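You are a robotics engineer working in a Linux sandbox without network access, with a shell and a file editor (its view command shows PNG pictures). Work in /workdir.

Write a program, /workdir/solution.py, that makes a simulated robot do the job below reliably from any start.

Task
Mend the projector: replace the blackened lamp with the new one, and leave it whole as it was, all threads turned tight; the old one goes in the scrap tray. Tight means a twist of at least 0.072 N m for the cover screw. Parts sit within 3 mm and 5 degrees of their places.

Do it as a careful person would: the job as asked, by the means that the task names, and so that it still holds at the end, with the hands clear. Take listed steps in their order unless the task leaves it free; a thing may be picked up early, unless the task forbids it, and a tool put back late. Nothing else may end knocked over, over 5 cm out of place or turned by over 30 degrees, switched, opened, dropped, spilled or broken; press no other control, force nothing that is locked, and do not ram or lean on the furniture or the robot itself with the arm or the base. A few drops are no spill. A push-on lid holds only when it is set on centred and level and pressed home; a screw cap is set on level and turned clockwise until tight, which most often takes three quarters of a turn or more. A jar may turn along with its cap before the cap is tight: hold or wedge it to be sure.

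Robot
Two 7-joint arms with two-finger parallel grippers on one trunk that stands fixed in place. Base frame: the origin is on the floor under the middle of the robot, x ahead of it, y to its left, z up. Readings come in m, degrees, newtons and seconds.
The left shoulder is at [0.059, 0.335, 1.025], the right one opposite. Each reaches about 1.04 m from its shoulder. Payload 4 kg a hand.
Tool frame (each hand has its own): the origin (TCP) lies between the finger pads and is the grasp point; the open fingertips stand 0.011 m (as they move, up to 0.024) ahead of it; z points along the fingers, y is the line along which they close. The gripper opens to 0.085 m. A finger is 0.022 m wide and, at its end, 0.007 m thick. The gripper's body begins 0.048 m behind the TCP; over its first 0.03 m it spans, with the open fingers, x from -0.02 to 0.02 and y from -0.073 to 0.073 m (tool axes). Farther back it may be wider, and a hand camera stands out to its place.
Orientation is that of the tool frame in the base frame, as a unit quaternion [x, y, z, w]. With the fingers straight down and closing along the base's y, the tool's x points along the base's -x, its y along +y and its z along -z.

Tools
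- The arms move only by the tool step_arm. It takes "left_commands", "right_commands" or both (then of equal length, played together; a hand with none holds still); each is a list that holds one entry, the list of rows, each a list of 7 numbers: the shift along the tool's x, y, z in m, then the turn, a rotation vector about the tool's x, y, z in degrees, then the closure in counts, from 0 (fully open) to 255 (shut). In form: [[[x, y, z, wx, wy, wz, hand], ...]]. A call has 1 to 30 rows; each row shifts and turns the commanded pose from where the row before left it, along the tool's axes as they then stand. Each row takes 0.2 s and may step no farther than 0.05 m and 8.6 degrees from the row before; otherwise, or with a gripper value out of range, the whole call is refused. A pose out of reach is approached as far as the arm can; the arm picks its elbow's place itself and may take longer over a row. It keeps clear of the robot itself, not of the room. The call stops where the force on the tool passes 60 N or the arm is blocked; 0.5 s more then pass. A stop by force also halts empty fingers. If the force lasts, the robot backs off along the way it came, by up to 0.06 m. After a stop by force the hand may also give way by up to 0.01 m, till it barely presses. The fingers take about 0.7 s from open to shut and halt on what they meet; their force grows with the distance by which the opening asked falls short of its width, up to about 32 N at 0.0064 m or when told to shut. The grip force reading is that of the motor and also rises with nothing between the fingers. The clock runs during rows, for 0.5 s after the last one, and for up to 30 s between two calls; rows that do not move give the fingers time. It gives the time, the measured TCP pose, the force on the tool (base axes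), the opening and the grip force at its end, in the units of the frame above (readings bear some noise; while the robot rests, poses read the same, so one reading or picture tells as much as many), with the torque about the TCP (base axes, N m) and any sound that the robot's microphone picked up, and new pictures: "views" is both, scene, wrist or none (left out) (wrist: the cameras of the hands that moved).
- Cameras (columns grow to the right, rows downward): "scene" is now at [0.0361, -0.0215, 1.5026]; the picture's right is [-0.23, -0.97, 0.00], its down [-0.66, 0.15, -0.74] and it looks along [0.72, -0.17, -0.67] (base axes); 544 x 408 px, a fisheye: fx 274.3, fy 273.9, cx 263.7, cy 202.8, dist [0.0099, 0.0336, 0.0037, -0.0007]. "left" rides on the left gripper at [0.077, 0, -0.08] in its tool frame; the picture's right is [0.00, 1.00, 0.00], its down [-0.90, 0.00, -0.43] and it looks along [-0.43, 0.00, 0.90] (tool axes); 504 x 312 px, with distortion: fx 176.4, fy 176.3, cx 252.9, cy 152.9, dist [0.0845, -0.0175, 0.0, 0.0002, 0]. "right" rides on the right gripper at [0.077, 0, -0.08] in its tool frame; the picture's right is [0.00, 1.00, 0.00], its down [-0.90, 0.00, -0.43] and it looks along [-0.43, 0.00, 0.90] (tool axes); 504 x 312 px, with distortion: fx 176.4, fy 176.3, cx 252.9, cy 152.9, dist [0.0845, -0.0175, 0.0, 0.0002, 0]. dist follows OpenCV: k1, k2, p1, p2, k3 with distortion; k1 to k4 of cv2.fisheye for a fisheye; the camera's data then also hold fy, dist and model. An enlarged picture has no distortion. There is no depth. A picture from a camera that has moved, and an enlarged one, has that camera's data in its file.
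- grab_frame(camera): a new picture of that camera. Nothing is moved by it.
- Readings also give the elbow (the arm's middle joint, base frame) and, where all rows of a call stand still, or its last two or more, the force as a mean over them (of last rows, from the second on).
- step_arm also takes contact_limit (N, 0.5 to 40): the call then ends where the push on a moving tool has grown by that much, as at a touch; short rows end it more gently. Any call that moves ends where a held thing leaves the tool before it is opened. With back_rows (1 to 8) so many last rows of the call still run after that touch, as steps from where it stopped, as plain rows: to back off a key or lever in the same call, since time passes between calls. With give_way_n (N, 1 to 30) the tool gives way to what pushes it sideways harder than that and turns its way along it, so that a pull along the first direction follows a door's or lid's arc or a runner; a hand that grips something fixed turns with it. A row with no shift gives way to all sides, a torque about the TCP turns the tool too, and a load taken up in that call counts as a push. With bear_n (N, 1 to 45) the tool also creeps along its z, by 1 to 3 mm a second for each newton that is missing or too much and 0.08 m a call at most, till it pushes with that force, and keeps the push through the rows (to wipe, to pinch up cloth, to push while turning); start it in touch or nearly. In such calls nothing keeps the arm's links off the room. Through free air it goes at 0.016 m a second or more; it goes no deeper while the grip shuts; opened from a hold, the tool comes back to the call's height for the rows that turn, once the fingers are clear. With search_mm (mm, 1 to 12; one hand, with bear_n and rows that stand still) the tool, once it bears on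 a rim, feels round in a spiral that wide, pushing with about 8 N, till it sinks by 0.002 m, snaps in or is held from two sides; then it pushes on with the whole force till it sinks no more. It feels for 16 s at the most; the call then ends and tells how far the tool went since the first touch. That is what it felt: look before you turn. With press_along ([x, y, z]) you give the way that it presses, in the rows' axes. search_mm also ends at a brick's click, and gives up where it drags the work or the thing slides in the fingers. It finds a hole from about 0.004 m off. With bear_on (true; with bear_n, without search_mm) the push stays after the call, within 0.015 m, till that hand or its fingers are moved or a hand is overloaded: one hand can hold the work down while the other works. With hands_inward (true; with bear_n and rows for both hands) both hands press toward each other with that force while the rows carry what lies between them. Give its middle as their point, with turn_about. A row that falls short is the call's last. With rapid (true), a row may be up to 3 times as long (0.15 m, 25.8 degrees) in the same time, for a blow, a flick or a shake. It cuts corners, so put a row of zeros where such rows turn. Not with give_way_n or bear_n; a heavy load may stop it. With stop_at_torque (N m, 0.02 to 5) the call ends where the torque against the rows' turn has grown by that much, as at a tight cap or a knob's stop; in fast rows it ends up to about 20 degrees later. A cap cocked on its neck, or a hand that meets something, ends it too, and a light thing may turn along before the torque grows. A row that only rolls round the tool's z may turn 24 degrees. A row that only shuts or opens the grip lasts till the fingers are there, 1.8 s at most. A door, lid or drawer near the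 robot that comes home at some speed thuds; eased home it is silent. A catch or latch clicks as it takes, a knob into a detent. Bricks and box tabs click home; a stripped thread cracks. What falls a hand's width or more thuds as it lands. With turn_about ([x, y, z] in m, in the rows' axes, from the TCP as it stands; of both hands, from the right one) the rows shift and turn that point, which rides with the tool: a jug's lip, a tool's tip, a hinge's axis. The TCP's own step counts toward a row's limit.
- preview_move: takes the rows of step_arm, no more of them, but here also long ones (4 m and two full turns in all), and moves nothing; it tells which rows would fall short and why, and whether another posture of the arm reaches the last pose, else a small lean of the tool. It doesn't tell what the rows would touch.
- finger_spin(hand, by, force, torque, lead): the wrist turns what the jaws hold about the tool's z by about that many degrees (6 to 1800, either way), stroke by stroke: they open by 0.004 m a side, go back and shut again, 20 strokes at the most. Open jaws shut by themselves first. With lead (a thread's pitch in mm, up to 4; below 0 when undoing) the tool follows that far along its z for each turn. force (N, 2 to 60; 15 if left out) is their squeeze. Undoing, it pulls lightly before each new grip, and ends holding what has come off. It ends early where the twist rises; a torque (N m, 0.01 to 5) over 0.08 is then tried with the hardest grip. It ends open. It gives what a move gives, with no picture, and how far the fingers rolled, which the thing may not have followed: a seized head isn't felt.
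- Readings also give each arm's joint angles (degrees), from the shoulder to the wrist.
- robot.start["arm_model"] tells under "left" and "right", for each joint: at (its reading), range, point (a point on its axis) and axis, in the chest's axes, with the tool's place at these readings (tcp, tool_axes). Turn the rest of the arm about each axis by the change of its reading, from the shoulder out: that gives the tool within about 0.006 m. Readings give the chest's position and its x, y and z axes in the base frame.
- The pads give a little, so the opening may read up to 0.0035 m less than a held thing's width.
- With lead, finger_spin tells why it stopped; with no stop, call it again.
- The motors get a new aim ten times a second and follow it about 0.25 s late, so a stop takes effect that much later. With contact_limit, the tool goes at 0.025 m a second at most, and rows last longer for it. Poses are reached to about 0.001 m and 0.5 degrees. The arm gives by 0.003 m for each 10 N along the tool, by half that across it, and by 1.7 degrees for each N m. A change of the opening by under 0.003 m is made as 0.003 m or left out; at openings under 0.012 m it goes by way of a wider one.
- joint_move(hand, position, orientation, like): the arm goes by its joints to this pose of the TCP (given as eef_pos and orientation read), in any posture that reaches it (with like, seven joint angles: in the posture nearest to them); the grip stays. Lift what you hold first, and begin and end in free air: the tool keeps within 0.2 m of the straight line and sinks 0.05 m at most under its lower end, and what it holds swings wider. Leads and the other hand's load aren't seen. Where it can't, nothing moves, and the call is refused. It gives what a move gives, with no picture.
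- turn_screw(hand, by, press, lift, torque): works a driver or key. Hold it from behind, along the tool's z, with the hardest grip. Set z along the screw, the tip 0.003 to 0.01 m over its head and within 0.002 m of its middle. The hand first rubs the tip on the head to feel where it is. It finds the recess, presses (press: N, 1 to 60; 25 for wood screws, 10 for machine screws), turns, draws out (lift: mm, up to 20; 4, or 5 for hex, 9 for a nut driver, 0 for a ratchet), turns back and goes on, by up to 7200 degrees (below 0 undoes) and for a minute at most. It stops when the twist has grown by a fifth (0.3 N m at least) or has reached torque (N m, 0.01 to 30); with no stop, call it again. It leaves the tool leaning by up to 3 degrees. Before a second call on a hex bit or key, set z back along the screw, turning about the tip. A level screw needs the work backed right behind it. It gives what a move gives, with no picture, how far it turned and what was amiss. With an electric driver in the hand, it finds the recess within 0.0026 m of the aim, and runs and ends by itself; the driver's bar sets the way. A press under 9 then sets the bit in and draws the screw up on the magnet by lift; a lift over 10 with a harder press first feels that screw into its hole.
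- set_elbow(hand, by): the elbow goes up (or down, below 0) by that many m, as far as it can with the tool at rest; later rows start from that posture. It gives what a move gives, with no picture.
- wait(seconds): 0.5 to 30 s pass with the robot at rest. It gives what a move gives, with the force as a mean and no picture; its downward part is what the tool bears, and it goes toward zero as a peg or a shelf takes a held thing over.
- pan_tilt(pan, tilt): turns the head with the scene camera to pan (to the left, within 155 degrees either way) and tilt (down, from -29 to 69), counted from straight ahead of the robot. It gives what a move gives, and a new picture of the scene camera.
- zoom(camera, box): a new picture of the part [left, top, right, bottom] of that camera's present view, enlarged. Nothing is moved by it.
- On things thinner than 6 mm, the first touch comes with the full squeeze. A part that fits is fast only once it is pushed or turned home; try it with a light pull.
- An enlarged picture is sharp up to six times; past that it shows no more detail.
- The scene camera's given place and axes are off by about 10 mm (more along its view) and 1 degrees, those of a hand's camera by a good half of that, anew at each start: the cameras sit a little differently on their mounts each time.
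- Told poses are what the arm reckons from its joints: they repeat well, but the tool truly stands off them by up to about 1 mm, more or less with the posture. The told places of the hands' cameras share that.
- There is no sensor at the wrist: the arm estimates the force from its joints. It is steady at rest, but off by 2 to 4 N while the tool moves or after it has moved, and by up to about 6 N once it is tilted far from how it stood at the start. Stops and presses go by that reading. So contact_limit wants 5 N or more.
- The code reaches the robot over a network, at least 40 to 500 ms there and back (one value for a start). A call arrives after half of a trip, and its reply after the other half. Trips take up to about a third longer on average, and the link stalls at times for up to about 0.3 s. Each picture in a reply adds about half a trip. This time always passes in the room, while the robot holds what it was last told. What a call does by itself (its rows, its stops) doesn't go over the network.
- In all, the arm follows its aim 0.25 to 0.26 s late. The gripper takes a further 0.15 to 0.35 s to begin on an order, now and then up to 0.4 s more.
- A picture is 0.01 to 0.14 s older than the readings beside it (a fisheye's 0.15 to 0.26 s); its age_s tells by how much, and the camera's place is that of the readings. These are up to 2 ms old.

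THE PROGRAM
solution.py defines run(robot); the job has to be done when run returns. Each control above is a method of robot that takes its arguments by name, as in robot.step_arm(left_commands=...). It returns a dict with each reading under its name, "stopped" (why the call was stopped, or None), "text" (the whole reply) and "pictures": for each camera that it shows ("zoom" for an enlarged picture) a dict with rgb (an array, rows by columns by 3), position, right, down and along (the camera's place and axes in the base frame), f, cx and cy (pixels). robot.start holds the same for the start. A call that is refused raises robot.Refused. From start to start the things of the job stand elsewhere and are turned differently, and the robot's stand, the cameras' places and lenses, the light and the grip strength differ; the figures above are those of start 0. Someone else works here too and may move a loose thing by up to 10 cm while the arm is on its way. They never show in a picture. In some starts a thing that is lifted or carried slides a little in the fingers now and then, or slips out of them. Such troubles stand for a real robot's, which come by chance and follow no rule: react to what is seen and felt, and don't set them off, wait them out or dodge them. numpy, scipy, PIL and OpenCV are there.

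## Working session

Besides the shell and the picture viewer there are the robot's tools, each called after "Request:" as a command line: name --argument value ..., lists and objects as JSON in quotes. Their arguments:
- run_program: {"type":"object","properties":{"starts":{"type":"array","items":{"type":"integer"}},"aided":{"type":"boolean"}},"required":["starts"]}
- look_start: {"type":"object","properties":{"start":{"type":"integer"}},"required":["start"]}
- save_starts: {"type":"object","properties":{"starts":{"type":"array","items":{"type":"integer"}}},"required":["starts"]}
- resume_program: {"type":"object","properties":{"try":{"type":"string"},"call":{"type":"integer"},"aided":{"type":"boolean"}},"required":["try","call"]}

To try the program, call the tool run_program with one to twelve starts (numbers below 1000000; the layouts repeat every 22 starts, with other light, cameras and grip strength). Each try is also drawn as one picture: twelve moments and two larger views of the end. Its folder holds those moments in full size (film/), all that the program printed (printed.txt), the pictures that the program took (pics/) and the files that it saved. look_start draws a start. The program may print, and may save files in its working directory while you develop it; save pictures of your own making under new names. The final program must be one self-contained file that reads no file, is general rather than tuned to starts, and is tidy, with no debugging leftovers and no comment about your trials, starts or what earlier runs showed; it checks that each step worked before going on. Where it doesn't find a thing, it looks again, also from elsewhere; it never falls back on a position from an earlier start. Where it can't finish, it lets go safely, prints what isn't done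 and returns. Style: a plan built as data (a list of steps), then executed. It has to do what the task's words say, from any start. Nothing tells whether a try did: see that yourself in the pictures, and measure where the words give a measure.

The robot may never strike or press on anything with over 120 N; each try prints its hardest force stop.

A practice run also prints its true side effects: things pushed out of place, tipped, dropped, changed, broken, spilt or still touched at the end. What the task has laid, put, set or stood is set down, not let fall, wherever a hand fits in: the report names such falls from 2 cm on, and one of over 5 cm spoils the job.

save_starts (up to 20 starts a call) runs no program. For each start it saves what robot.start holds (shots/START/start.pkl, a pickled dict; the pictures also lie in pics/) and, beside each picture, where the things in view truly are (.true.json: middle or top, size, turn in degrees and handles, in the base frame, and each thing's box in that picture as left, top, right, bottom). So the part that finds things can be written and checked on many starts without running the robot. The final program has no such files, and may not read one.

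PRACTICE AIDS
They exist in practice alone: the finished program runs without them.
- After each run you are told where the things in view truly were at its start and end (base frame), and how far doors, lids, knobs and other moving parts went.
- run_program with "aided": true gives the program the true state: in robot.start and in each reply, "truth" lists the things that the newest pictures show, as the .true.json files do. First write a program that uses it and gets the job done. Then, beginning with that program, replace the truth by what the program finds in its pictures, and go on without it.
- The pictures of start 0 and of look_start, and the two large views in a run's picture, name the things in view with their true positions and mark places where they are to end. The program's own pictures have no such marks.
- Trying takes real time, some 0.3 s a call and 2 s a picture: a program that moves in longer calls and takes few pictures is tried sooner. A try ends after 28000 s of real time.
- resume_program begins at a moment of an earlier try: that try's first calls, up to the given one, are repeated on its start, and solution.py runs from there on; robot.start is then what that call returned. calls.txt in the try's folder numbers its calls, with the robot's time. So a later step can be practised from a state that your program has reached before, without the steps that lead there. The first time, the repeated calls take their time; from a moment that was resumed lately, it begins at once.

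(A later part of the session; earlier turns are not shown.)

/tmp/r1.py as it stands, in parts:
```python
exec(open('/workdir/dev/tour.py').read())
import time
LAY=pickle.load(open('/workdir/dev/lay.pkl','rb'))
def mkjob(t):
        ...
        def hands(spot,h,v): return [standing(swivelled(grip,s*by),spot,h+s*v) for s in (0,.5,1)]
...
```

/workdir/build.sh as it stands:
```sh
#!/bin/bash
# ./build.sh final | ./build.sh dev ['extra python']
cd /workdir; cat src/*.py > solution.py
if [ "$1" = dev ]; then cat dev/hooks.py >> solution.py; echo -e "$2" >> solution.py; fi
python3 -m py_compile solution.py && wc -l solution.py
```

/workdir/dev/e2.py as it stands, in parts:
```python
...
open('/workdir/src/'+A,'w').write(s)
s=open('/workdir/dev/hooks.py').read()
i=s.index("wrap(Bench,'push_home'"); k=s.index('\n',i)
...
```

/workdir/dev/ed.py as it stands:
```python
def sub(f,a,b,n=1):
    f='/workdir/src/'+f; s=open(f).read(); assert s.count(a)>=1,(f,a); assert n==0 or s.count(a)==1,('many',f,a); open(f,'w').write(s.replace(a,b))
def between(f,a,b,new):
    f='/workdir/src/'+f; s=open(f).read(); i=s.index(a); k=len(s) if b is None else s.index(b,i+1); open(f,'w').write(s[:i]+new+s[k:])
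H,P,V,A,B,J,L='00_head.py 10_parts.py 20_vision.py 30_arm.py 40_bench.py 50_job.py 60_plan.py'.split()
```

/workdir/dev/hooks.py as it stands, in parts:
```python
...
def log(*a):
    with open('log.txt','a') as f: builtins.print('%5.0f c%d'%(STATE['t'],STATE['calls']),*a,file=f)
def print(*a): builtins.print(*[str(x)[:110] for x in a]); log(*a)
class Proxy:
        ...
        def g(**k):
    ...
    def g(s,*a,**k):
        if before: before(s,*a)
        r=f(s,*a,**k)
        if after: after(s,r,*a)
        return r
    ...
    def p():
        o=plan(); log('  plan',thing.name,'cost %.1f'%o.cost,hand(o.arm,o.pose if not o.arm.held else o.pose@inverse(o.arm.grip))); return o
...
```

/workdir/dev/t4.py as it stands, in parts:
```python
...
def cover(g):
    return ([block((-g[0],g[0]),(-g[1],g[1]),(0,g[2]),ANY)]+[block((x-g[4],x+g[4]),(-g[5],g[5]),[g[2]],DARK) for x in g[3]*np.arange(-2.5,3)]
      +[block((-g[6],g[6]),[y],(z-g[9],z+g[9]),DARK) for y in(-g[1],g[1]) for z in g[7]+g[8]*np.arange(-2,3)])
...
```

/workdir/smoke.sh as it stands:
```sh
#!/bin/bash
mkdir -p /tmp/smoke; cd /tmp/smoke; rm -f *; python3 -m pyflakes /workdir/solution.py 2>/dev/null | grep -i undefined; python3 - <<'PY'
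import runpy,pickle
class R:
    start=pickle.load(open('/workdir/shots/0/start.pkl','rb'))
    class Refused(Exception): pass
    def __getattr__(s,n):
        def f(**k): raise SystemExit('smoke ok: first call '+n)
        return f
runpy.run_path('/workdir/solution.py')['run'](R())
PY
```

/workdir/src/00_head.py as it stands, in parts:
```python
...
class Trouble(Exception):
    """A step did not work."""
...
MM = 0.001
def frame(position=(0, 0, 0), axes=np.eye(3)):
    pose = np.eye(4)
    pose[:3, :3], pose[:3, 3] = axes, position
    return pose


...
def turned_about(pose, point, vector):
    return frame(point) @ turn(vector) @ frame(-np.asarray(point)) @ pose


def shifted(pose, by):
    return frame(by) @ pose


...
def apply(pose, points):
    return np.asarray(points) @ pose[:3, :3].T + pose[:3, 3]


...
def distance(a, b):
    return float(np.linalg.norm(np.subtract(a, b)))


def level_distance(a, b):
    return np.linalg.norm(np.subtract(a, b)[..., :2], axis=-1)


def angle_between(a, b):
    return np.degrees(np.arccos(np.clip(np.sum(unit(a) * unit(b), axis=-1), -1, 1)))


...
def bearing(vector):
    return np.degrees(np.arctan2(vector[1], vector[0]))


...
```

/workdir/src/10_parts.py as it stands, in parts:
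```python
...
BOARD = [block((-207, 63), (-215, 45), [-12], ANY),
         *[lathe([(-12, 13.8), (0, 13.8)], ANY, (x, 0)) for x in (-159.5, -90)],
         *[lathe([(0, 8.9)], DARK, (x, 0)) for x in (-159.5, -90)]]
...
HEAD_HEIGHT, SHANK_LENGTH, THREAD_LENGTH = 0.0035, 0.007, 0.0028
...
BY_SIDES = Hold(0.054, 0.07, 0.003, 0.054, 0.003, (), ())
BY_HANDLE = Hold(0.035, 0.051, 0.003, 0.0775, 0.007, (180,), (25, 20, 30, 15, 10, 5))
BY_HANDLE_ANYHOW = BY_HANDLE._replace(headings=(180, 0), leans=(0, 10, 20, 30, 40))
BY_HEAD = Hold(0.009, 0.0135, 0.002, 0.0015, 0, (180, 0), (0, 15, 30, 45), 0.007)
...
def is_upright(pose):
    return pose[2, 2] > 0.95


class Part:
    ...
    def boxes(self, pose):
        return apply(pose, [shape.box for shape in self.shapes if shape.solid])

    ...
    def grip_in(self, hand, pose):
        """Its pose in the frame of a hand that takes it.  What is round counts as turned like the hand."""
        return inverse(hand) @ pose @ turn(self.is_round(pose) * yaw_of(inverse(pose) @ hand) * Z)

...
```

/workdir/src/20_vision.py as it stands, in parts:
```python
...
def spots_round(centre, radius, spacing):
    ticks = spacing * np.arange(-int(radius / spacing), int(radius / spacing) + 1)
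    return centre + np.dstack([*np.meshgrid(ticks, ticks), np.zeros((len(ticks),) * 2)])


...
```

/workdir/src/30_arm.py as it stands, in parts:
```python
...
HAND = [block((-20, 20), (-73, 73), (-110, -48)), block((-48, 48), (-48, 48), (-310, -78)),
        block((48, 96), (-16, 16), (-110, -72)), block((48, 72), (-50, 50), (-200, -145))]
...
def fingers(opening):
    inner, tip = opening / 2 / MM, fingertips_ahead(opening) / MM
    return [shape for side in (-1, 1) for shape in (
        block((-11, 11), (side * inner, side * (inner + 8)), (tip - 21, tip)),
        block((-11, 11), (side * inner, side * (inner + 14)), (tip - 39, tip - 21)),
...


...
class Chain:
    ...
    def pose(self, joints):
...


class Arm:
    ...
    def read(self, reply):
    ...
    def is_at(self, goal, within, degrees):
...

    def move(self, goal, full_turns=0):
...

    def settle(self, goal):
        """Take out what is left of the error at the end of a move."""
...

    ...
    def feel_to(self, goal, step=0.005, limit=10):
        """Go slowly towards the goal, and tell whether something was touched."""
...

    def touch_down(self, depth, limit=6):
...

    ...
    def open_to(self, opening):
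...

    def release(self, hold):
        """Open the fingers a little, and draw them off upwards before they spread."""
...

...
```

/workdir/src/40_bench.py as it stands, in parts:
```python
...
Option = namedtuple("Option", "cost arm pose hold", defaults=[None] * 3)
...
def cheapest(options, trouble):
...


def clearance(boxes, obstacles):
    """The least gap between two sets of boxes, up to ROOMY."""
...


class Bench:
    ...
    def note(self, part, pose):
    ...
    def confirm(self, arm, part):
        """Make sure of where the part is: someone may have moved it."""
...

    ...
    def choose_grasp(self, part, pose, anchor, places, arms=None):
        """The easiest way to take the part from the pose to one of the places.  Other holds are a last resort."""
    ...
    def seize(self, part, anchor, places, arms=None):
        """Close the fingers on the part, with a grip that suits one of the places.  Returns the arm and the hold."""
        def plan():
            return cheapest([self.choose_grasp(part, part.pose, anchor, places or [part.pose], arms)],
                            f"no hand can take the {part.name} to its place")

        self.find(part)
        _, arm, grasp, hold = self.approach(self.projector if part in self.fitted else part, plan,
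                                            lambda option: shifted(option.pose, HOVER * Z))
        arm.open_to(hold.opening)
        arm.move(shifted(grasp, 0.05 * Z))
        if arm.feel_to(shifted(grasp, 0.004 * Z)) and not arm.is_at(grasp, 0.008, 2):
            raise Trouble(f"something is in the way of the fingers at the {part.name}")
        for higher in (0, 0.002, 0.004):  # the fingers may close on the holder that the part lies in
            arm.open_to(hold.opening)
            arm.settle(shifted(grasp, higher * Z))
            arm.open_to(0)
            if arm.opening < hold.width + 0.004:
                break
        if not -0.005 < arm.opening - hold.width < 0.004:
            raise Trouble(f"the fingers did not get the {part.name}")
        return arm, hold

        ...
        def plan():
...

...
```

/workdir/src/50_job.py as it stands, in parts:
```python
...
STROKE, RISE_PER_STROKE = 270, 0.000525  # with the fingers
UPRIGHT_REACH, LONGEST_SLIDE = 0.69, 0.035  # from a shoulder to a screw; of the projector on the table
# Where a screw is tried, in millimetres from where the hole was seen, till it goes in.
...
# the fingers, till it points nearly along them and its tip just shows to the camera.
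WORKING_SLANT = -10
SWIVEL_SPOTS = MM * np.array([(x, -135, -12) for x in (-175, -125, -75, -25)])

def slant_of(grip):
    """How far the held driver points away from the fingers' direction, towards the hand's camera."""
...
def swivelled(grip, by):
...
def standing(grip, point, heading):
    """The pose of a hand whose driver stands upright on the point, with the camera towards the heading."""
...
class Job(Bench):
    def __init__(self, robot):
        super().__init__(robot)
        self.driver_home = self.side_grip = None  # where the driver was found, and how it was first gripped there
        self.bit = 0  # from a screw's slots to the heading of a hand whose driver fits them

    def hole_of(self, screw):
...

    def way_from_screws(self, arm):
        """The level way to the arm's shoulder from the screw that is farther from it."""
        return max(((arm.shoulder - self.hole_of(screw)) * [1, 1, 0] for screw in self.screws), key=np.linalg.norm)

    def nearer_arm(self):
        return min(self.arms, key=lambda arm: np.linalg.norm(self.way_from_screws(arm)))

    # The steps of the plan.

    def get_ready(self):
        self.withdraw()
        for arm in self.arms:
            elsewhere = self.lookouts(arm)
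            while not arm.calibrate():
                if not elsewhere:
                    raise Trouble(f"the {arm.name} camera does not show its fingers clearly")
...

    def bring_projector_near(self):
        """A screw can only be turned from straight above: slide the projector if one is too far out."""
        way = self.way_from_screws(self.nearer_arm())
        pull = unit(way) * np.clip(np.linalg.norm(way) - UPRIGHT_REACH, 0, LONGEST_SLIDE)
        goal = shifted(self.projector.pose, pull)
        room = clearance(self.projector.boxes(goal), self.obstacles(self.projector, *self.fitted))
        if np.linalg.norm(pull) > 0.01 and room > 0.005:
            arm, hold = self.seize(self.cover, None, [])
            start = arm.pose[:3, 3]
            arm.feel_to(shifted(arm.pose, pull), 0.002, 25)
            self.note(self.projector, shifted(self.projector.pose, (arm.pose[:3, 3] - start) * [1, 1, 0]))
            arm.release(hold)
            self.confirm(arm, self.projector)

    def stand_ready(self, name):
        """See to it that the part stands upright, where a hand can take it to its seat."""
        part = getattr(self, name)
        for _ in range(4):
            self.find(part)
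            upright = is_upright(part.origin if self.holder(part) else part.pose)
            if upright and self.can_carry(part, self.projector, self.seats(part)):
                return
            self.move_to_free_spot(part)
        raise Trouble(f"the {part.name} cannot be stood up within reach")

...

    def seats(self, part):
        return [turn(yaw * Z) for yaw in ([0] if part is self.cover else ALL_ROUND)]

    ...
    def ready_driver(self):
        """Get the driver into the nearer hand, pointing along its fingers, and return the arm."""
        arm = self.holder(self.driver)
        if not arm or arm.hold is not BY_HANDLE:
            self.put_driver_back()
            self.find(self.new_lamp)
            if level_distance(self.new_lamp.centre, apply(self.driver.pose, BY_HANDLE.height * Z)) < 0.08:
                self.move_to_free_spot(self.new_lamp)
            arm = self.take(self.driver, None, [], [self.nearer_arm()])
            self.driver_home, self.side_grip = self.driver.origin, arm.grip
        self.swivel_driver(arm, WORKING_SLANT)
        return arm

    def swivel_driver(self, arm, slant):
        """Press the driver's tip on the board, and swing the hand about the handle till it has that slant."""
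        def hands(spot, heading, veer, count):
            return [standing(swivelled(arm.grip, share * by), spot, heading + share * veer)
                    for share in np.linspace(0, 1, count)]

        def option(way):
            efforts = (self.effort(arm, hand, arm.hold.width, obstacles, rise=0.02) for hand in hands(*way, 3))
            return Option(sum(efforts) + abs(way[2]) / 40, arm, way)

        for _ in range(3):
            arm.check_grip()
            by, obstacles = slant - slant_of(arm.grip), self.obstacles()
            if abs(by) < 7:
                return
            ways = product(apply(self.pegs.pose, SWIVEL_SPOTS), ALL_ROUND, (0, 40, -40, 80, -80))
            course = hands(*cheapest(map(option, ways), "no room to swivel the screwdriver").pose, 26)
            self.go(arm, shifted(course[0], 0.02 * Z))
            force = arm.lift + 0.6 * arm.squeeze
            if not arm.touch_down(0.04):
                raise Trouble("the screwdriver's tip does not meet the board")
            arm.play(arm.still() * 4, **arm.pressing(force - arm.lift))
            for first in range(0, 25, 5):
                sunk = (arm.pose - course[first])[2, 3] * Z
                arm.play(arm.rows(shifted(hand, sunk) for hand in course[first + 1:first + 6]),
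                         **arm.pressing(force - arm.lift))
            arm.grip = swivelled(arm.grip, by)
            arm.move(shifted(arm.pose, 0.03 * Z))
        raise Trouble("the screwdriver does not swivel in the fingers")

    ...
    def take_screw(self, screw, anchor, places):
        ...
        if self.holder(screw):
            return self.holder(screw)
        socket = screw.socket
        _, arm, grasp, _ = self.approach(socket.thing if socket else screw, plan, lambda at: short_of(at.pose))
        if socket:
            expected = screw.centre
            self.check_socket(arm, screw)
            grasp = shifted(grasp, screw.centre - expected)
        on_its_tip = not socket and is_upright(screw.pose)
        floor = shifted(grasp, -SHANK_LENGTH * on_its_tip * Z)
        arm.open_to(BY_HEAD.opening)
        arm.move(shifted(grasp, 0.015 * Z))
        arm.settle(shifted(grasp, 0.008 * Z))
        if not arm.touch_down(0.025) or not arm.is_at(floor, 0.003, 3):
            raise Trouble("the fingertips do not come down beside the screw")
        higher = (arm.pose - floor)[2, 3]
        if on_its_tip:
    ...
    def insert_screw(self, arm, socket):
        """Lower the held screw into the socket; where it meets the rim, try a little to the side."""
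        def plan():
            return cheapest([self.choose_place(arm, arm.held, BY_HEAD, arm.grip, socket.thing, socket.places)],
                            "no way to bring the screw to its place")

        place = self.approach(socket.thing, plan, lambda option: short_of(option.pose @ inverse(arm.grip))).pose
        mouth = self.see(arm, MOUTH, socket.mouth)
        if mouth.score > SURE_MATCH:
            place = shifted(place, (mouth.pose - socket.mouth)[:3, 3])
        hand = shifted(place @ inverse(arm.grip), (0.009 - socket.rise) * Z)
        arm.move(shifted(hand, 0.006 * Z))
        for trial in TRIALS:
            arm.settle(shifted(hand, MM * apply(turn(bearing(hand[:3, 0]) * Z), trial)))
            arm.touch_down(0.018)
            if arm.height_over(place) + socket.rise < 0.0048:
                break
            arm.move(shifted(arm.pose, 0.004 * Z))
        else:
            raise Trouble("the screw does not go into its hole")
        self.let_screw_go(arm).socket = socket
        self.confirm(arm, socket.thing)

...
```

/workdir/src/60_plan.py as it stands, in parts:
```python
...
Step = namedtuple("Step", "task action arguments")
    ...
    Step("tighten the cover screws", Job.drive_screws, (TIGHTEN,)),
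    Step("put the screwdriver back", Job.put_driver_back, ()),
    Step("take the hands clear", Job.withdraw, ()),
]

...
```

```bash
cd /workdir && python3 - <<'EOF'
import sys; sys.path.insert(0,'/workdir/dev')
from ed import *
sub(P,"(180,), (25, 20, 30, 15, 10, 5))","(180,), (20, 15, 25, 10, 5, 0))")
sub(J,"UPRIGHT_REACH, LONGEST_SLIDE = 0.69, 0.035","UPRIGHT_REACH, LONGEST_SLIDE = 0.68, 0.15")
sub(J,"WORKING_SLANT = -10\n","WORKING_SLANT, STEEPEST_SLANT = -10, 69  # beyond the latter, the camera would meet the board under an upright driver\n")
between(J,'    def way_from_screws(','    # The steps of the plan.','''    def driving_arm(self):
        """The arm on the side of the board, where the driver lies."""
        return min(self.arms, key=lambda arm: level_distance(self.pegs.centre, arm.shoulder))

''')
sub(J,"[self.nearer_arm()]","[self.driving_arm()]")
sub(J,"""Get the driver into the nearer hand, pointing""","""Get the driver into a hand, pointing""")
sub(J,'''        self.bit = 0  #''','''        self.slid = np.zeros(3)  # how far the projector has been slid
        self.bit = 0  #''')
between(J,'    def bring_projector_near(','    def stand_ready','''    def bring_projector_near(self):
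        """A screw can only be turned from straight above: slide the projector if one is too far out for that."""
        def reach(pull):
            return max(level_distance(self.hole_of(screw) + pull, self.driving_arm().shoulder) for screw in self.screws)

        def option(pull):
            room = min(clearance(self.projector.boxes(shifted(self.projector.pose, share * pull)), obstacles)
                       for share in (0.5, 1))
            return Option(np.linalg.norm(pull) - room if room > 0.004 else np.inf, pose=pull)

        if reach(0) > UPRIGHT_REACH + 0.012:
            obstacles = np.vstack([self.obstacles(self.projector, *self.fitted), [apply(self.pegs.pose, BOARD[0].box)]])
            pulls = [pull for pull in spots_round(0, LONGEST_SLIDE, 0.01).reshape(-1, 3) if reach(pull) < UPRIGHT_REACH]
            self.slide_projector(cheapest(map(option, pulls), "no room to slide the projector").pose)

    def slide_projector_back(self):
        if np.linalg.norm(self.slid) > 0.025:
            self.slide_projector(-self.slid)

''')
sub(J,'''    def seats(self, part):''','''    def slide_projector(self, by):
        """Hold it by its screwed-on cover, and move it along the table."""
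        arm, hold = self.seize(self.cover, self.projector, [frame(by @ self.projector.pose[:3, :3])])
        start = arm.pose
        arm.feel_to(shifted(start, by), 0.004, 25)
        moved = (arm.pose - start)[:3, 3] * [1, 1, 0]
        self.slid += moved
        self.note(self.projector, shifted(self.projector.pose, moved))
        arm.release(hold)
        self.confirm(arm, self.projector)
        if distance(moved, by) > 0.01:
            raise Trouble("the projector does not slide")

    def seats(self, part):''')
between(J,'''        def hands(spot, heading, veer, count):''','''        def option(way):''','''        def hands(spot, heading, veer, count):
            for share in np.linspace(0, 1, count):
                grip = swivelled(arm.grip, share * by)
                hand = standing(grip, spot, heading + share * veer)
                yield turned_about(hand, spot, min(STEEPEST_SLANT - slant_of(grip), 0) * -hand[:3, 1])

''')
sub(J,'''            course = hands(*cheapest(map(option, ways), "no room to swivel the screwdriver").pose, 26)''','''            course = list(hands(*cheapest(map(option, ways), "no room to swivel the screwdriver").pose, 26))''')
sub(J,'min(STEEPEST_SLANT - slant_of(grip), 0) * -hand[:3, 1]','max(slant_of(grip) - STEEPEST_SLANT, 0) * hand[:3, 1]')
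sub(L,'''    Step("put the screwdriver back", Job.put_driver_back, ()),
''','''    Step("put the screwdriver back", Job.put_driver_back, ()),
    Step("slide the projector back to its place", Job.slide_projector_back, ()),
''')
# --- A: the screw in its peg
between(J,'''        on_its_tip = not socket''','''        arm.open_to(0)
        if not 0.006''','''        # The height is felt: beside the screw, or on its head where a peg is too narrow for the open fingers.
        felt = HEAD_HEIGHT if socket is screw.peg else -SHANK_LENGTH * (not socket and is_upright(screw.pose))
        arm.open_to(BY_HEAD.opening * (felt <= 0))
        arm.move(shifted(grasp, 0.015 * Z))
        arm.settle(shifted(grasp, 0.009 * Z))
        if not arm.touch_down(0.025) or not arm.is_at(shifted(grasp, felt * Z), 0.003, 3):
            raise Trouble("the fingertips do not come down at the screw")
        higher = (arm.pose - grasp)[2, 3] - felt
        if felt > 0:
            arm.move(shifted(arm.pose, 0.003 * Z))
            arm.open_to(BY_HEAD.opening + 0.002)
        if felt:
            arm.settle(shifted(grasp, (higher + 0.4 * MM) * Z))
''')
sub(J,'socket.rise < 0.0048','socket.rise < 0.0044')
EOF
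cat > /tmp/r4.py <<'EOF'
__name__='x'; exec(open('/tmp/r1.py').read())
for n,t in sorted(LAY.items()):
    job=mkjob(t); job.new_lamp.pose=None; out=''; t0=time.time()
    def sp(by):
        global out
        pl=[frame(by @ job.projector.pose[:3, :3])]; c=job.choose_grasp(job.cover,job.cover.pose,job.projector,pl)
        out+='slide %s %.1f %s '%(by[:2].round(2),c.cost,c.arm and c.arm.name); job.slid+=by; job.note(job.projector,shifted(job.projector.pose,by))
    job.slide_projector=sp; job.bring_projector_near(); t1=time.time()-t0
    a=job.driving_arm(); g=job.choose_grasp(job.driver,job.driver.pose,None,[job.driver.pose],[a])
    a.grip=job.driver.grip_in(g.pose,job.driver.pose); a.hold=g.hold; a.held=job.driver; job.driver.pose=None; a.check_grip=lambda:0
    def go(arm,p):
        global out
        out+='tilt %.0f cam z %.3f '%(angle_between(p[:3,2],-Z),apply(p,HAND[2].box)[:,2].min()-.02-.748); raise SystemExit
    job.go=go
    try: job.swivel_driver(a,-10)
    except SystemExit: pass
    except Trouble as e: out+=str(e)
    job.slide_projector_back()
    print(n,a.name,'take %.1f slant %.0f'%(g.cost,slant_of(a.grip)),out,'%.1fs'%t1)
EOF
python3 /tmp/r4.py
```

```text
0 right take 0.4 slant 68 tilt 69 cam z 0.020  0.0s
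1 left take 0.0 slant 63 tilt 64 cam z 0.030  0.0s
2 right take 1.2 slant 68 slide [-0.01 -0.02] 3.1 left tilt 69 cam z 0.020  0.2s
3 right take 3.2 slant 83 tilt 69 cam z 0.015  0.0s
4 right take 2.3 slant 68 tilt 69 cam z 0.020  0.0s
5 right take 2.1 slant 78 tilt 69 cam z 0.017  0.0s
6 right take 2.3 slant 78 slide [-0.1  -0.02] 1.0 left tilt 69 cam z 0.017 slide [0.1  0.02] inf None  0.1s
7 right take 1.2 slant 68 tilt 69 cam z 0.020  0.0s
8 right take 0.1 slant 63 tilt 64 cam z 0.030  0.0s
9 right take 2.2 slant 83 tilt 69 cam z 0.015  0.0s
10 left take 0.0 slant 63 tilt 64 cam z 0.030  0.0s
11 right take 1.8 slant 78 slide [-0.05 -0.01] 3.5 left tilt 69 cam z 0.017 slide [0.05 0.01] 3.5 left  0.2s
12 right take 0.0 slant 63 tilt 64 cam z 0.030  0.0s
13 right take 2.0 slant 83 slide [-0.11 -0.02] 2.4 left tilt 69 cam z 0.015 slide [0.11 0.02] 2.4 left  0.1s
14 right take 2.9 slant 83 tilt 69 cam z 0.015  0.0s
15 right take 0.4 slant 63 tilt 64 cam z 0.030  0.0s
16 left take 1.2 slant 74 tilt 69 cam z 0.018  0.0s
17 right take 0.8 slant 68 tilt 69 cam z 0.020  0.0s
18 right take 1.6 slant 68 tilt 69 cam z 0.020  0.0s
19 right take 0.3 slant 63 tilt 64 cam z 0.030  0.0s
20 right take 0.2 slant 63 slide [-0.02  0.  ] 2.2 right tilt 64 cam z 0.030  0.1s
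21 right take 2.1 slant 83 slide [-0.11 -0.02] 2.2 left tilt 69 cam z 0.015 slide [0.11 0.02] 3.4 left  0.1s
```

```bash
cd /workdir && python3 - <<'EOF'
import sys; sys.path.insert(0,'/workdir/dev')
from ed import *
sub(J,'''        arm, hold = self.seize(self.cover, self.projector, [frame(by @ self.projector.pose[:3, :3])])
''','''        arm, hold = self.seize(self.cover, None, [], [self.nearest_arm(self.cover.centre - self.slid)])
''')
between(J,'    def driving_arm(','    # The steps of the plan.','''    def nearest_arm(self, point):
        return min(self.arms, key=lambda arm: level_distance(point, arm.shoulder))

''')
sub(J,'[self.driving_arm()]','[self.nearest_arm(self.pegs.centre)]')
sub(J,'''            return max(level_distance(self.hole_of(screw) + pull, self.driving_arm().shoulder) for screw in self.screws)
''','''            return max(level_distance(self.hole_of(screw) + pull, shoulder) for screw in self.screws)
''')
sub(J,'''        if reach(0) > UPRIGHT_REACH + 0.012:''','''        shoulder = self.nearest_arm(self.pegs.centre).shoulder  # of the arm that gets at the driver
        if reach(0) > UPRIGHT_REACH + 0.012:''')
f='/workdir/dev/hooks.py'; s=open(f).read()
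s+='''
_pl=Arm.play
def pl(arm,rows,**o):
    r=_pl(arm,rows,**o); j=STATE['job']
    if arm.held is j.driver and (o or STATE.get('o')):
        tip=apply(arm.pose,arm.grip[:3,3]); hs=[j.hole_of(c)+HEAD_HEIGHT*Z for c in j.screws]; h=min(hs,key=lambda h:distance(h,tip))
        if distance(h,tip)<.01: log('      tip',((tip-h)*1000).round(1),'heading %.0f'%bearing(arm.pose[:3,0]))
    STATE['o']=o
    return r
Arm.play=pl
'''
open(f,'w').write(s)
EOF
./build.sh dev 'KEEP=lambda i:i<6 or i==20' && ./smoke.sh && grep -n 'Step(' src/60_plan.py | head -22 | awk '{print NR-1": "$0}' | cut -c1-90
```

```text
2250 solution.pysmoke ok: first call step_arm
```

```bash
cd /workdir && ./build.sh dev 'KEEP=lambda i:i<6 or i>17
_pb=Job.put_driver_back
def pb(s):
    had=s.driver_home is not None; _pb(s)
    if had and all(c.driven>20 for c in s.screws):
        for c in s.screws: c.driven=0; c.slots=None
Job.put_driver_back=pb' && ./smoke.sh
```

```text
2256 solution.py
smoke ok: first call step_arm
```

Request:
run_program --starts '[0,1,3,6,9,13,14,16,21,2,10,20]' --aided true

```text
start 0: the program ran to its end; ended at 396 s after 190 calls; force stops 0; side effects: none; picture: runs/068_start0/film.png
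truly, at the start (base frame, m): projector middle [0.638, 0.055, 0.81], turned -82.0 degrees; lamp middle [0.787, -0.163, 0.776], turned 168.0 degrees; lamp cover middle [0.646, -0.004, 0.843], turned -82.0 degrees; cover screw middle [0.666, -0.038, 0.882], turned -82.0 degrees; cover screw middle [0.626, 0.03, 0.882], turned -82.0 degrees; scrap tray top [0.707, 0.282, 0.744], turned -72.0 degrees; scrap tray middle [0.707, 0.282, 0.752], turned -72.0 degrees; stubby screwdriver middle [0.673, -0.19, 0.764], turned -84.0 degrees; projector board middle [0.675, -0.25, 0.75], turned -84.0 degrees
truly, at the end (base frame, m): projector middle [0.638, 0.055, 0.81], turned -82.0 degrees; lamp middle [0.789, -0.165, 0.776], turned 168.0 degrees; lamp cover middle [0.646, -0.004, 0.843], turned -82.0 degrees; cover screw middle [0.666, -0.038, 0.882], turned -82.0 degrees; cover screw middle [0.626, 0.03, 0.882], turned -82.0 degrees; scrap tray top [0.707, 0.282, 0.744], turned -72.0 degrees; stubby screwdriver middle [0.628, -0.223, 0.764], turned -76.0 degrees; projector board middle [0.676, -0.252, 0.75], turned -84.0 degrees; scrap tray middle [0.707, 0.282, 0.752], turned -72.0 degrees
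Could not break the cover screws loose: the screwdriver's tip does not meet the board.
Could not put away what is held: the screwdriver's tip does not meet the board.
Not done: break the cover screws loose; lay the screwdriver down; tighten the cover screws; put the screwdrive

start 1: the program ran to its end; ended at 411 s after 210 calls; force stops 0; side effects: none; picture: runs/068_start1/film.png
truly, at the start (base frame, m): projector middle [0.535, 0.442, 0.81], turned -62.0 degrees; lamp middle [0.819, 0.433, 0.776], turned -78.0 degrees; lamp cover middle [0.562, 0.389, 0.843], turned -62.0 degrees; cover screw middle [0.532, 0.414, 0.882], turned -62.0 degrees; scrap tray top [0.437, 0.664, 0.744], turned -56.0 degrees; scrap tray middle [0.437, 0.664, 0.752], turned -56.0 degrees; stubby screwdriver middle [0.755, 0.325, 0.764], turned -50.0 degrees
truly, at the end (base frame, m): projector middle [0.535, 0.442, 0.81], turned -62.0 degrees; lamp middle [0.828, 0.446, 0.776], turned -78.0 degrees; lamp cover middle [0.562, 0.389, 0.843], turned -62.0 degrees; cover screw middle [0.532, 0.414, 0.882], turned -62.0 degrees; scrap tray top [0.437, 0.664, 0.744], turned -56.0 degrees; stubby screwdriver middle [0.724, 0.25, 0.764], turned -90.0 degrees; scrap tray middle [0.437, 0.664, 0.752], turned -56.0 degrees; projector board middle [0.797, 0.289, 0.75], turned -51.0 degrees
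Could not break the cover screws loose: the slots of the screw cannot be made out.
Could not put away what is held: the screwdriver's tip does not meet the board.
Not done: break the cover screws loose; lay the screwdriver down; tighten the cover screws; put the screwdrive

start 3: the program ran to its end; ended at 400 s after 238 calls; force stops 0; side effects: none; picture: runs/068_start3/film.png
truly, at the start (base frame, m): projector middle [0.655, 0.04, 0.81], turned -117.0 degrees; lamp middle [0.842, -0.182, 0.776], turned -92.0 degrees; lamp cover middle [0.628, -0.013, 0.843], turned -117.0 degrees; scrap tray top [0.715, 0.288, 0.744], turned -92.0 degrees
truly, at the end (base frame, m): projector middle [0.655, 0.04, 0.81], turned -117.0 degrees; lamp middle [0.844, -0.182, 0.776], turned -92.0 degrees; lamp cover middle [0.628, -0.013, 0.843], turned -117.0 degrees; scrap tray top [0.715, 0.288, 0.744], turned -92.0 degrees; scrap tray middle [0.715, 0.288, 0.752], turned -92.0 degrees; projector board middle [0.724, -0.263, 0.75], turned -92.0 degrees; stubby screwdriver middle [0.727, -0.198, 0.758], turned -96.0 degrees
Could not break the cover screws loose: the slots of the screw cannot be made out.
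Could not put away what is held: the screwdriver does not rest on the table.
Not done: break the cover screws loose; lay the screwdriver down; tighten the cover screws; put the screwdrive

start 6: the program ran to its end; ended at 414 s after 213 calls; force stops 0; side effects: none; picture: runs/068_start6/film.png
truly, at the start (base frame, m): projector middle [0.696, 0.137, 0.81], turned -116.0 degrees; lamp middle [0.73, -0.056, 0.776], turned 50.0 degrees; lamp cover middle [0.67, 0.084, 0.843], turned -116.0 degrees; scrap tray top [0.724, 0.367, 0.744], turned -107.0 degrees; stubby screwdriver middle [0.682, -0.105, 0.764], turned -87.0 degrees; projector board middle [0.68, -0.166, 0.75], turned -87.0 degrees
truly, at the end (base frame, m): projector middle [0.604, 0.119, 0.81], turned -117.0 degrees; lamp middle [0.641, -0.228, 0.776], turned -55.0 degrees; lamp cover middle [0.576, 0.066, 0.843], turned -117.0 degrees; scrap tray top [0.724, 0.367, 0.744], turned -107.0 degrees; scrap tray middle [0.724, 0.367, 0.752], turned -107.0 degrees; projector board middle [0.683, -0.173, 0.75], turned -87.0 degrees
Could not break the cover screws loose: the screwdriver's tip does not meet the board.
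Could not put away what is held: the screwdriver's tip does not meet the board.
Not done: break the cover screws loose; lay the screwdriver down; tighten the cover screws; put the screwdrive

start 9: the program ran to its end; ended at 825 s after 430 calls; force stops 0; side effects: none; picture: runs/068_start9/film.png
truly, at the start (base frame, m): projector middle [0.6, 0.134, 0.81], turned -107.0 degrees; lamp middle [0.808, -0.055, 0.768], turned 116.0 degrees; lamp cover middle [0.583, 0.077, 0.843], turned -107.0 degrees; cover screw middle [0.587, 0.038, 0.882], turned -107.0 degrees; cover screw middle [0.579, 0.116, 0.882], turned -107.0 degrees; scrap tray top [0.689, 0.415, 0.744], turned -80.0 degrees; stubby screwdriver middle [0.67, -0.095, 0.764], turned -90.0 degrees; projector board middle [0.665, -0.155, 0.75], turned -90.0 degrees; scrap tray middle [0.689, 0.415, 0.752], turned -80.0 degrees
truly, at the end (base frame, m): projector middle [0.601, 0.134, 0.81], turned -107.0 degrees; lamp middle [0.808, -0.055, 0.768], turned 116.0 degrees; lamp cover middle [0.583, 0.077, 0.843], turned -107.0 degrees; cover screw middle [0.587, 0.038, 0.882], turned -109.0 degrees; cover screw middle [0.579, 0.116, 0.882], turned -106.0 degrees; scrap tray top [0.689, 0.415, 0.744], turned -80.0 degrees; scrap tray middle [0.689, 0.415, 0.752], turned -80.0 degrees; stubby screwdriver middle [0.635, -0.214, 0.764], turned -76.0 degrees; projector board middle [0.666, -0.155, 0.75], turned -90.0 degrees
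Could not break the cover screws loose: the slots of the screw cannot be made out.
Could not put away what is held: the screwdriver's tip does not meet the board.
Not done: break the cover screws loose; lay the screwdriver down; tighten the cover screws; put the screwdrive

start 13: the program ran to its end; ended at 459 s after 216 calls; force stops 0; side effects: none; picture: runs/068_start13/film.png
truly, at the start (base frame, m): projector middle [0.701, 0.141, 0.81], turned -77.0 degrees; lamp middle [0.594, -0.044, 0.776], turned 70.0 degrees; lamp cover middle [0.714, 0.083, 0.843], turned -77.0 degrees; scrap tray top [0.724, 0.377, 0.744], turned -110.0 degrees; stubby screwdriver middle [0.655, -0.092, 0.764], turned -89.0 degrees; projector board middle [0.651, -0.152, 0.75], turned -89.0 degrees
truly, at the end (base frame, m): projector middle [0.604, 0.126, 0.81], turned -79.0 degrees; lamp middle [0.574, 0.541, 0.768], turned 99.0 degrees; lamp cover middle [0.616, 0.067, 0.843], turned -79.0 degrees; scrap tray top [0.724, 0.377, 0.744], turned -110.0 degrees; stubby screwdriver middle [0.609, -0.24, 0.764], turned -75.0 degrees; scrap tray middle [0.724, 0.377, 0.752], turned -110.0 degrees; projector board middle [0.653, -0.153, 0.75], turned -89.0 degrees
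Could not break the cover screws loose: the screwdriver's tip does not meet the board.
Could not put away what is held: the screwdriver's tip does not meet the board.
Not done: break the cover screws loose; lay the screwdriver down; tighten the cover screws; put the screwdrive

start 14: the program did not end by itself; ended at 137 s after 79 calls; force stops 0; side effects: none; picture: runs/068_start14/film.png
truly, at the start (base frame, m): projector middle [0.637, 0.033, 0.81], turned -89.0 degrees; lamp middle [0.808, -0.183, 0.776], turned -91.0 degrees; lamp cover middle [0.638, -0.027, 0.843], turned -89.0 degrees; scrap tray top [0.748, 0.272, 0.744], turned -94.0 degrees; stubby screwdriver middle [0.728, -0.212, 0.764], turned -91.0 degrees
truly, at the end (base frame, m): projector middle [0.637, 0.033, 0.81], turned -89.0 degrees; lamp middle [0.808, -0.183, 0.776], turned -91.0 degrees; lamp cover middle [0.638, -0.027, 0.843], turned -89.0 degrees; scrap tray top [0.748, 0.272, 0.744], turned -94.0 degrees; projector board middle [0.722, -0.272, 0.75], turned -91.0 degrees; stubby screwdriver middle [0.728, -0.212, 0.764], turned -91.0 degrees; scrap tray middle [0.748, 0.272, 0.752], turned -94.0 degrees

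start 16: the program ran to its end; ended at 444 s after 217 calls; force stops 0; side effects: none; picture: runs/068_start16/film.png
truly, at the start (base frame, m): projector middle [0.552, 0.443, 0.81], turned -31.0 degrees; lamp middle [0.675, 0.317, 0.776], turned -106.0 degrees; lamp cover middle [0.603, 0.412, 0.843], turned -31.0 degrees; cover screw middle [0.642, 0.407, 0.882], turned -31.0 degrees; cover screw middle [0.564, 0.418, 0.882], turned -31.0 degrees; scrap tray top [0.431, 0.69, 0.744], turned -32.0 degrees; scrap tray middle [0.431, 0.69, 0.752], turned -32.0 degrees
truly, at the end (base frame, m): projector middle [0.552, 0.443, 0.81], turned -31.0 degrees; lamp middle [0.676, 0.322, 0.776], turned -111.0 degrees; lamp cover middle [0.603, 0.412, 0.843], turned -31.0 degrees; cover screw middle [0.564, 0.418, 0.882], turned -31.0 degrees; scrap tray top [0.431, 0.69, 0.744], turned -32.0 degrees; stubby screwdriver middle [0.741, 0.27, 0.764], turned -76.0 degrees; scrap tray middle [0.431, 0.69, 0.752], turned -32.0 degrees
Could not break the cover screws loose: the screwdriver's tip does not meet the board.
Could not put away what is held: the screwdriver's tip does not meet the board.
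Not done: break the cover screws loose; lay the screwdriver down; tighten the cover screws; put the screwdrive

start 21: the program ran to its end; ended at 422 s after 263 calls; force stops 0; side effects: none; picture: runs/068_start21/film.png
truly, at the start (base frame, m): projector middle [0.707, 0.136, 0.81], turned -99.0 degrees; lamp middle [0.715, -0.073, 0.776], turned 23.0 degrees; lamp cover middle [0.698, 0.078, 0.843], turned -99.0 degrees; scrap tray top [0.68, 0.396, 0.744], turned -121.0 degrees; stubby screwdriver middle [0.663, -0.094, 0.764], turned -86.0 degrees; projector board middle [0.662, -0.154, 0.75], turned -86.0 degrees; scrap tray middle [0.68, 0.396, 0.752], turned -121.0 degrees
truly, at the end (base frame, m): projector middle [0.633, 0.093, 0.81], turned -101.0 degrees; lamp middle [0.653, -0.381, 0.768], turned -66.0 degrees; lamp cover middle [0.621, 0.035, 0.843], turned -101.0 degrees; scrap tray top [0.68, 0.396, 0.744], turned -121.0 degrees; scrap tray middle [0.68, 0.396, 0.752], turned -121.0 degrees; projector board middle [0.66, -0.159, 0.75], turned -86.0 degrees
Could not break the cover screws loose: no room to swivel the screwdriver.
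Not done: break the cover screws loose; lay the screwdriver down; tighten the cover screws; put the screwdrive

start 2: the program ran to its end; ended at 1406 s after 701 calls; force stops 0; side effects: pj driver on the floor; picture: runs/068_start2/film.png
truly, at the start (base frame, m): projector middle [0.596, 0.149, 0.81], turned -76.0 degrees; lamp middle [0.843, -0.049, 0.752], turned -90.0 degrees; lamp cover middle [0.611, 0.091, 0.843], turned -76.0 degrees; cover screw middle [0.587, 0.123, 0.882], turned -76.0 degrees; scrap tray top [0.671, 0.38, 0.744], turned -122.0 degrees; scrap tray middle [0.671, 0.38, 0.752], turned -122.0 degrees
truly, at the end (base frame, m): projector middle [0.592, 0.137, 0.81], turned -78.0 degrees; lamp middle [0.579, -0.161, 0.776], turned 81.0 degrees; lamp cover middle [0.605, 0.079, 0.843], turned -78.0 degrees; cover screw middle [0.582, 0.111, 0.882], turned -77.0 degrees; scrap tray top [0.671, 0.38, 0.744], turned -122.0 degrees; scrap tray middle [0.671, 0.38, 0.752], turned -122.0 degrees; projector board middle [0.654, -0.168, 0.75], turned -90.0 degrees
Could not break the cover screws loose: the driver does not turn the screw.
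Could not put away what is held: no place for the screwdriver.
Not done: break the cover screws loose; lay the screwdriver down; tighten the cover screws; put the screwdrive

start 10: the program ran to its end; ended at 1282 s after 630 calls; force stops 0; side effects: none; picture: runs/068_start10/film.png
truly, at the start (base frame, m): projector middle [0.523, 0.428, 0.81], turned -45.0 degrees; lamp middle [0.841, 0.478, 0.752], turned 145.0 degrees; lamp cover middle [0.565, 0.386, 0.843], turned -45.0 degrees; cover screw middle [0.601, 0.371, 0.882], turned -45.0 degrees; cover screw middle [0.529, 0.401, 0.882], turned -45.0 degrees; scrap tray top [0.48, 0.657, 0.744], turned -41.0 degrees; scrap tray middle [0.48, 0.657, 0.752], turned -41.0 degrees
truly, at the end (base frame, m): projector middle [0.524, 0.429, 0.81], turned -44.0 degrees; lamp middle [0.492, 0.884, 0.768], turned 153.0 degrees; lamp cover middle [0.566, 0.388, 0.843], turned -44.0 degrees; scrap tray top [0.48, 0.662, 0.744], turned -43.0 degrees; scrap tray middle [0.48, 0.662, 0.752], turned -43.0 degrees; stubby screwdriver middle [0.468, 0.689, 0.754], turned 99.0 degrees
Could not lay the screwdriver down: no room to swivel the screwdriver.
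Could not put away what is held: no room to swivel the screwdriver.
Not done: lay the screwdriver down; tighten the cover screws; put the screwdriver back; slide the projector ba

start 20: the program ran to its end; ended at 755 s after 376 calls; force stops 0; side effects: none; picture: runs/068_start20/film.png
truly, at the start (base frame, m): projector middle [0.693, -0.06, 0.81], turned -78.0 degrees; lamp middle [0.837, -0.314, 0.753], turned -97.0 degrees; lamp cover middle [0.705, -0.118, 0.843], turned -78.0 degrees; cover screw middle [0.683, -0.086, 0.882], turned -78.0 degrees; scrap tray top [0.676, 0.17, 0.744], turned -100.0 degrees; stubby screwdriver middle [0.672, -0.315, 0.764], turned -95.0 degrees; projector board middle [0.661, -0.374, 0.75], turned -95.0 degrees; scrap tray middle [0.676, 0.17, 0.752], turned -100.0 degrees
truly, at the end (base frame, m): projector middle [0.684, -0.062, 0.81], turned -80.0 degrees; lamp middle [0.547, 0.135, 0.768], turned -99.0 degrees; lamp cover middle [0.695, -0.121, 0.843], turned -80.0 degrees; cover screw middle [0.716, -0.154, 0.882], turned -42.0 degrees; scrap tray top [0.676, 0.17, 0.744], turned -100.0 degrees; stubby screwdriver middle [0.67, -0.31, 0.758], turned 82.0 degrees; projector board middle [0.662, -0.374, 0.75], turned -96.0 degrees; scrap tray middle [0.676, 0.17, 0.752], turned -100.0 degrees
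Could not lay the screwdriver down: the screwdriver does not rest on the table.
Could not put away what is held: the screwdriver does not rest on the table.
Not done: lay the screwdriver down; tighten the cover screws; put the screwdriver back; slide the projector ba
```

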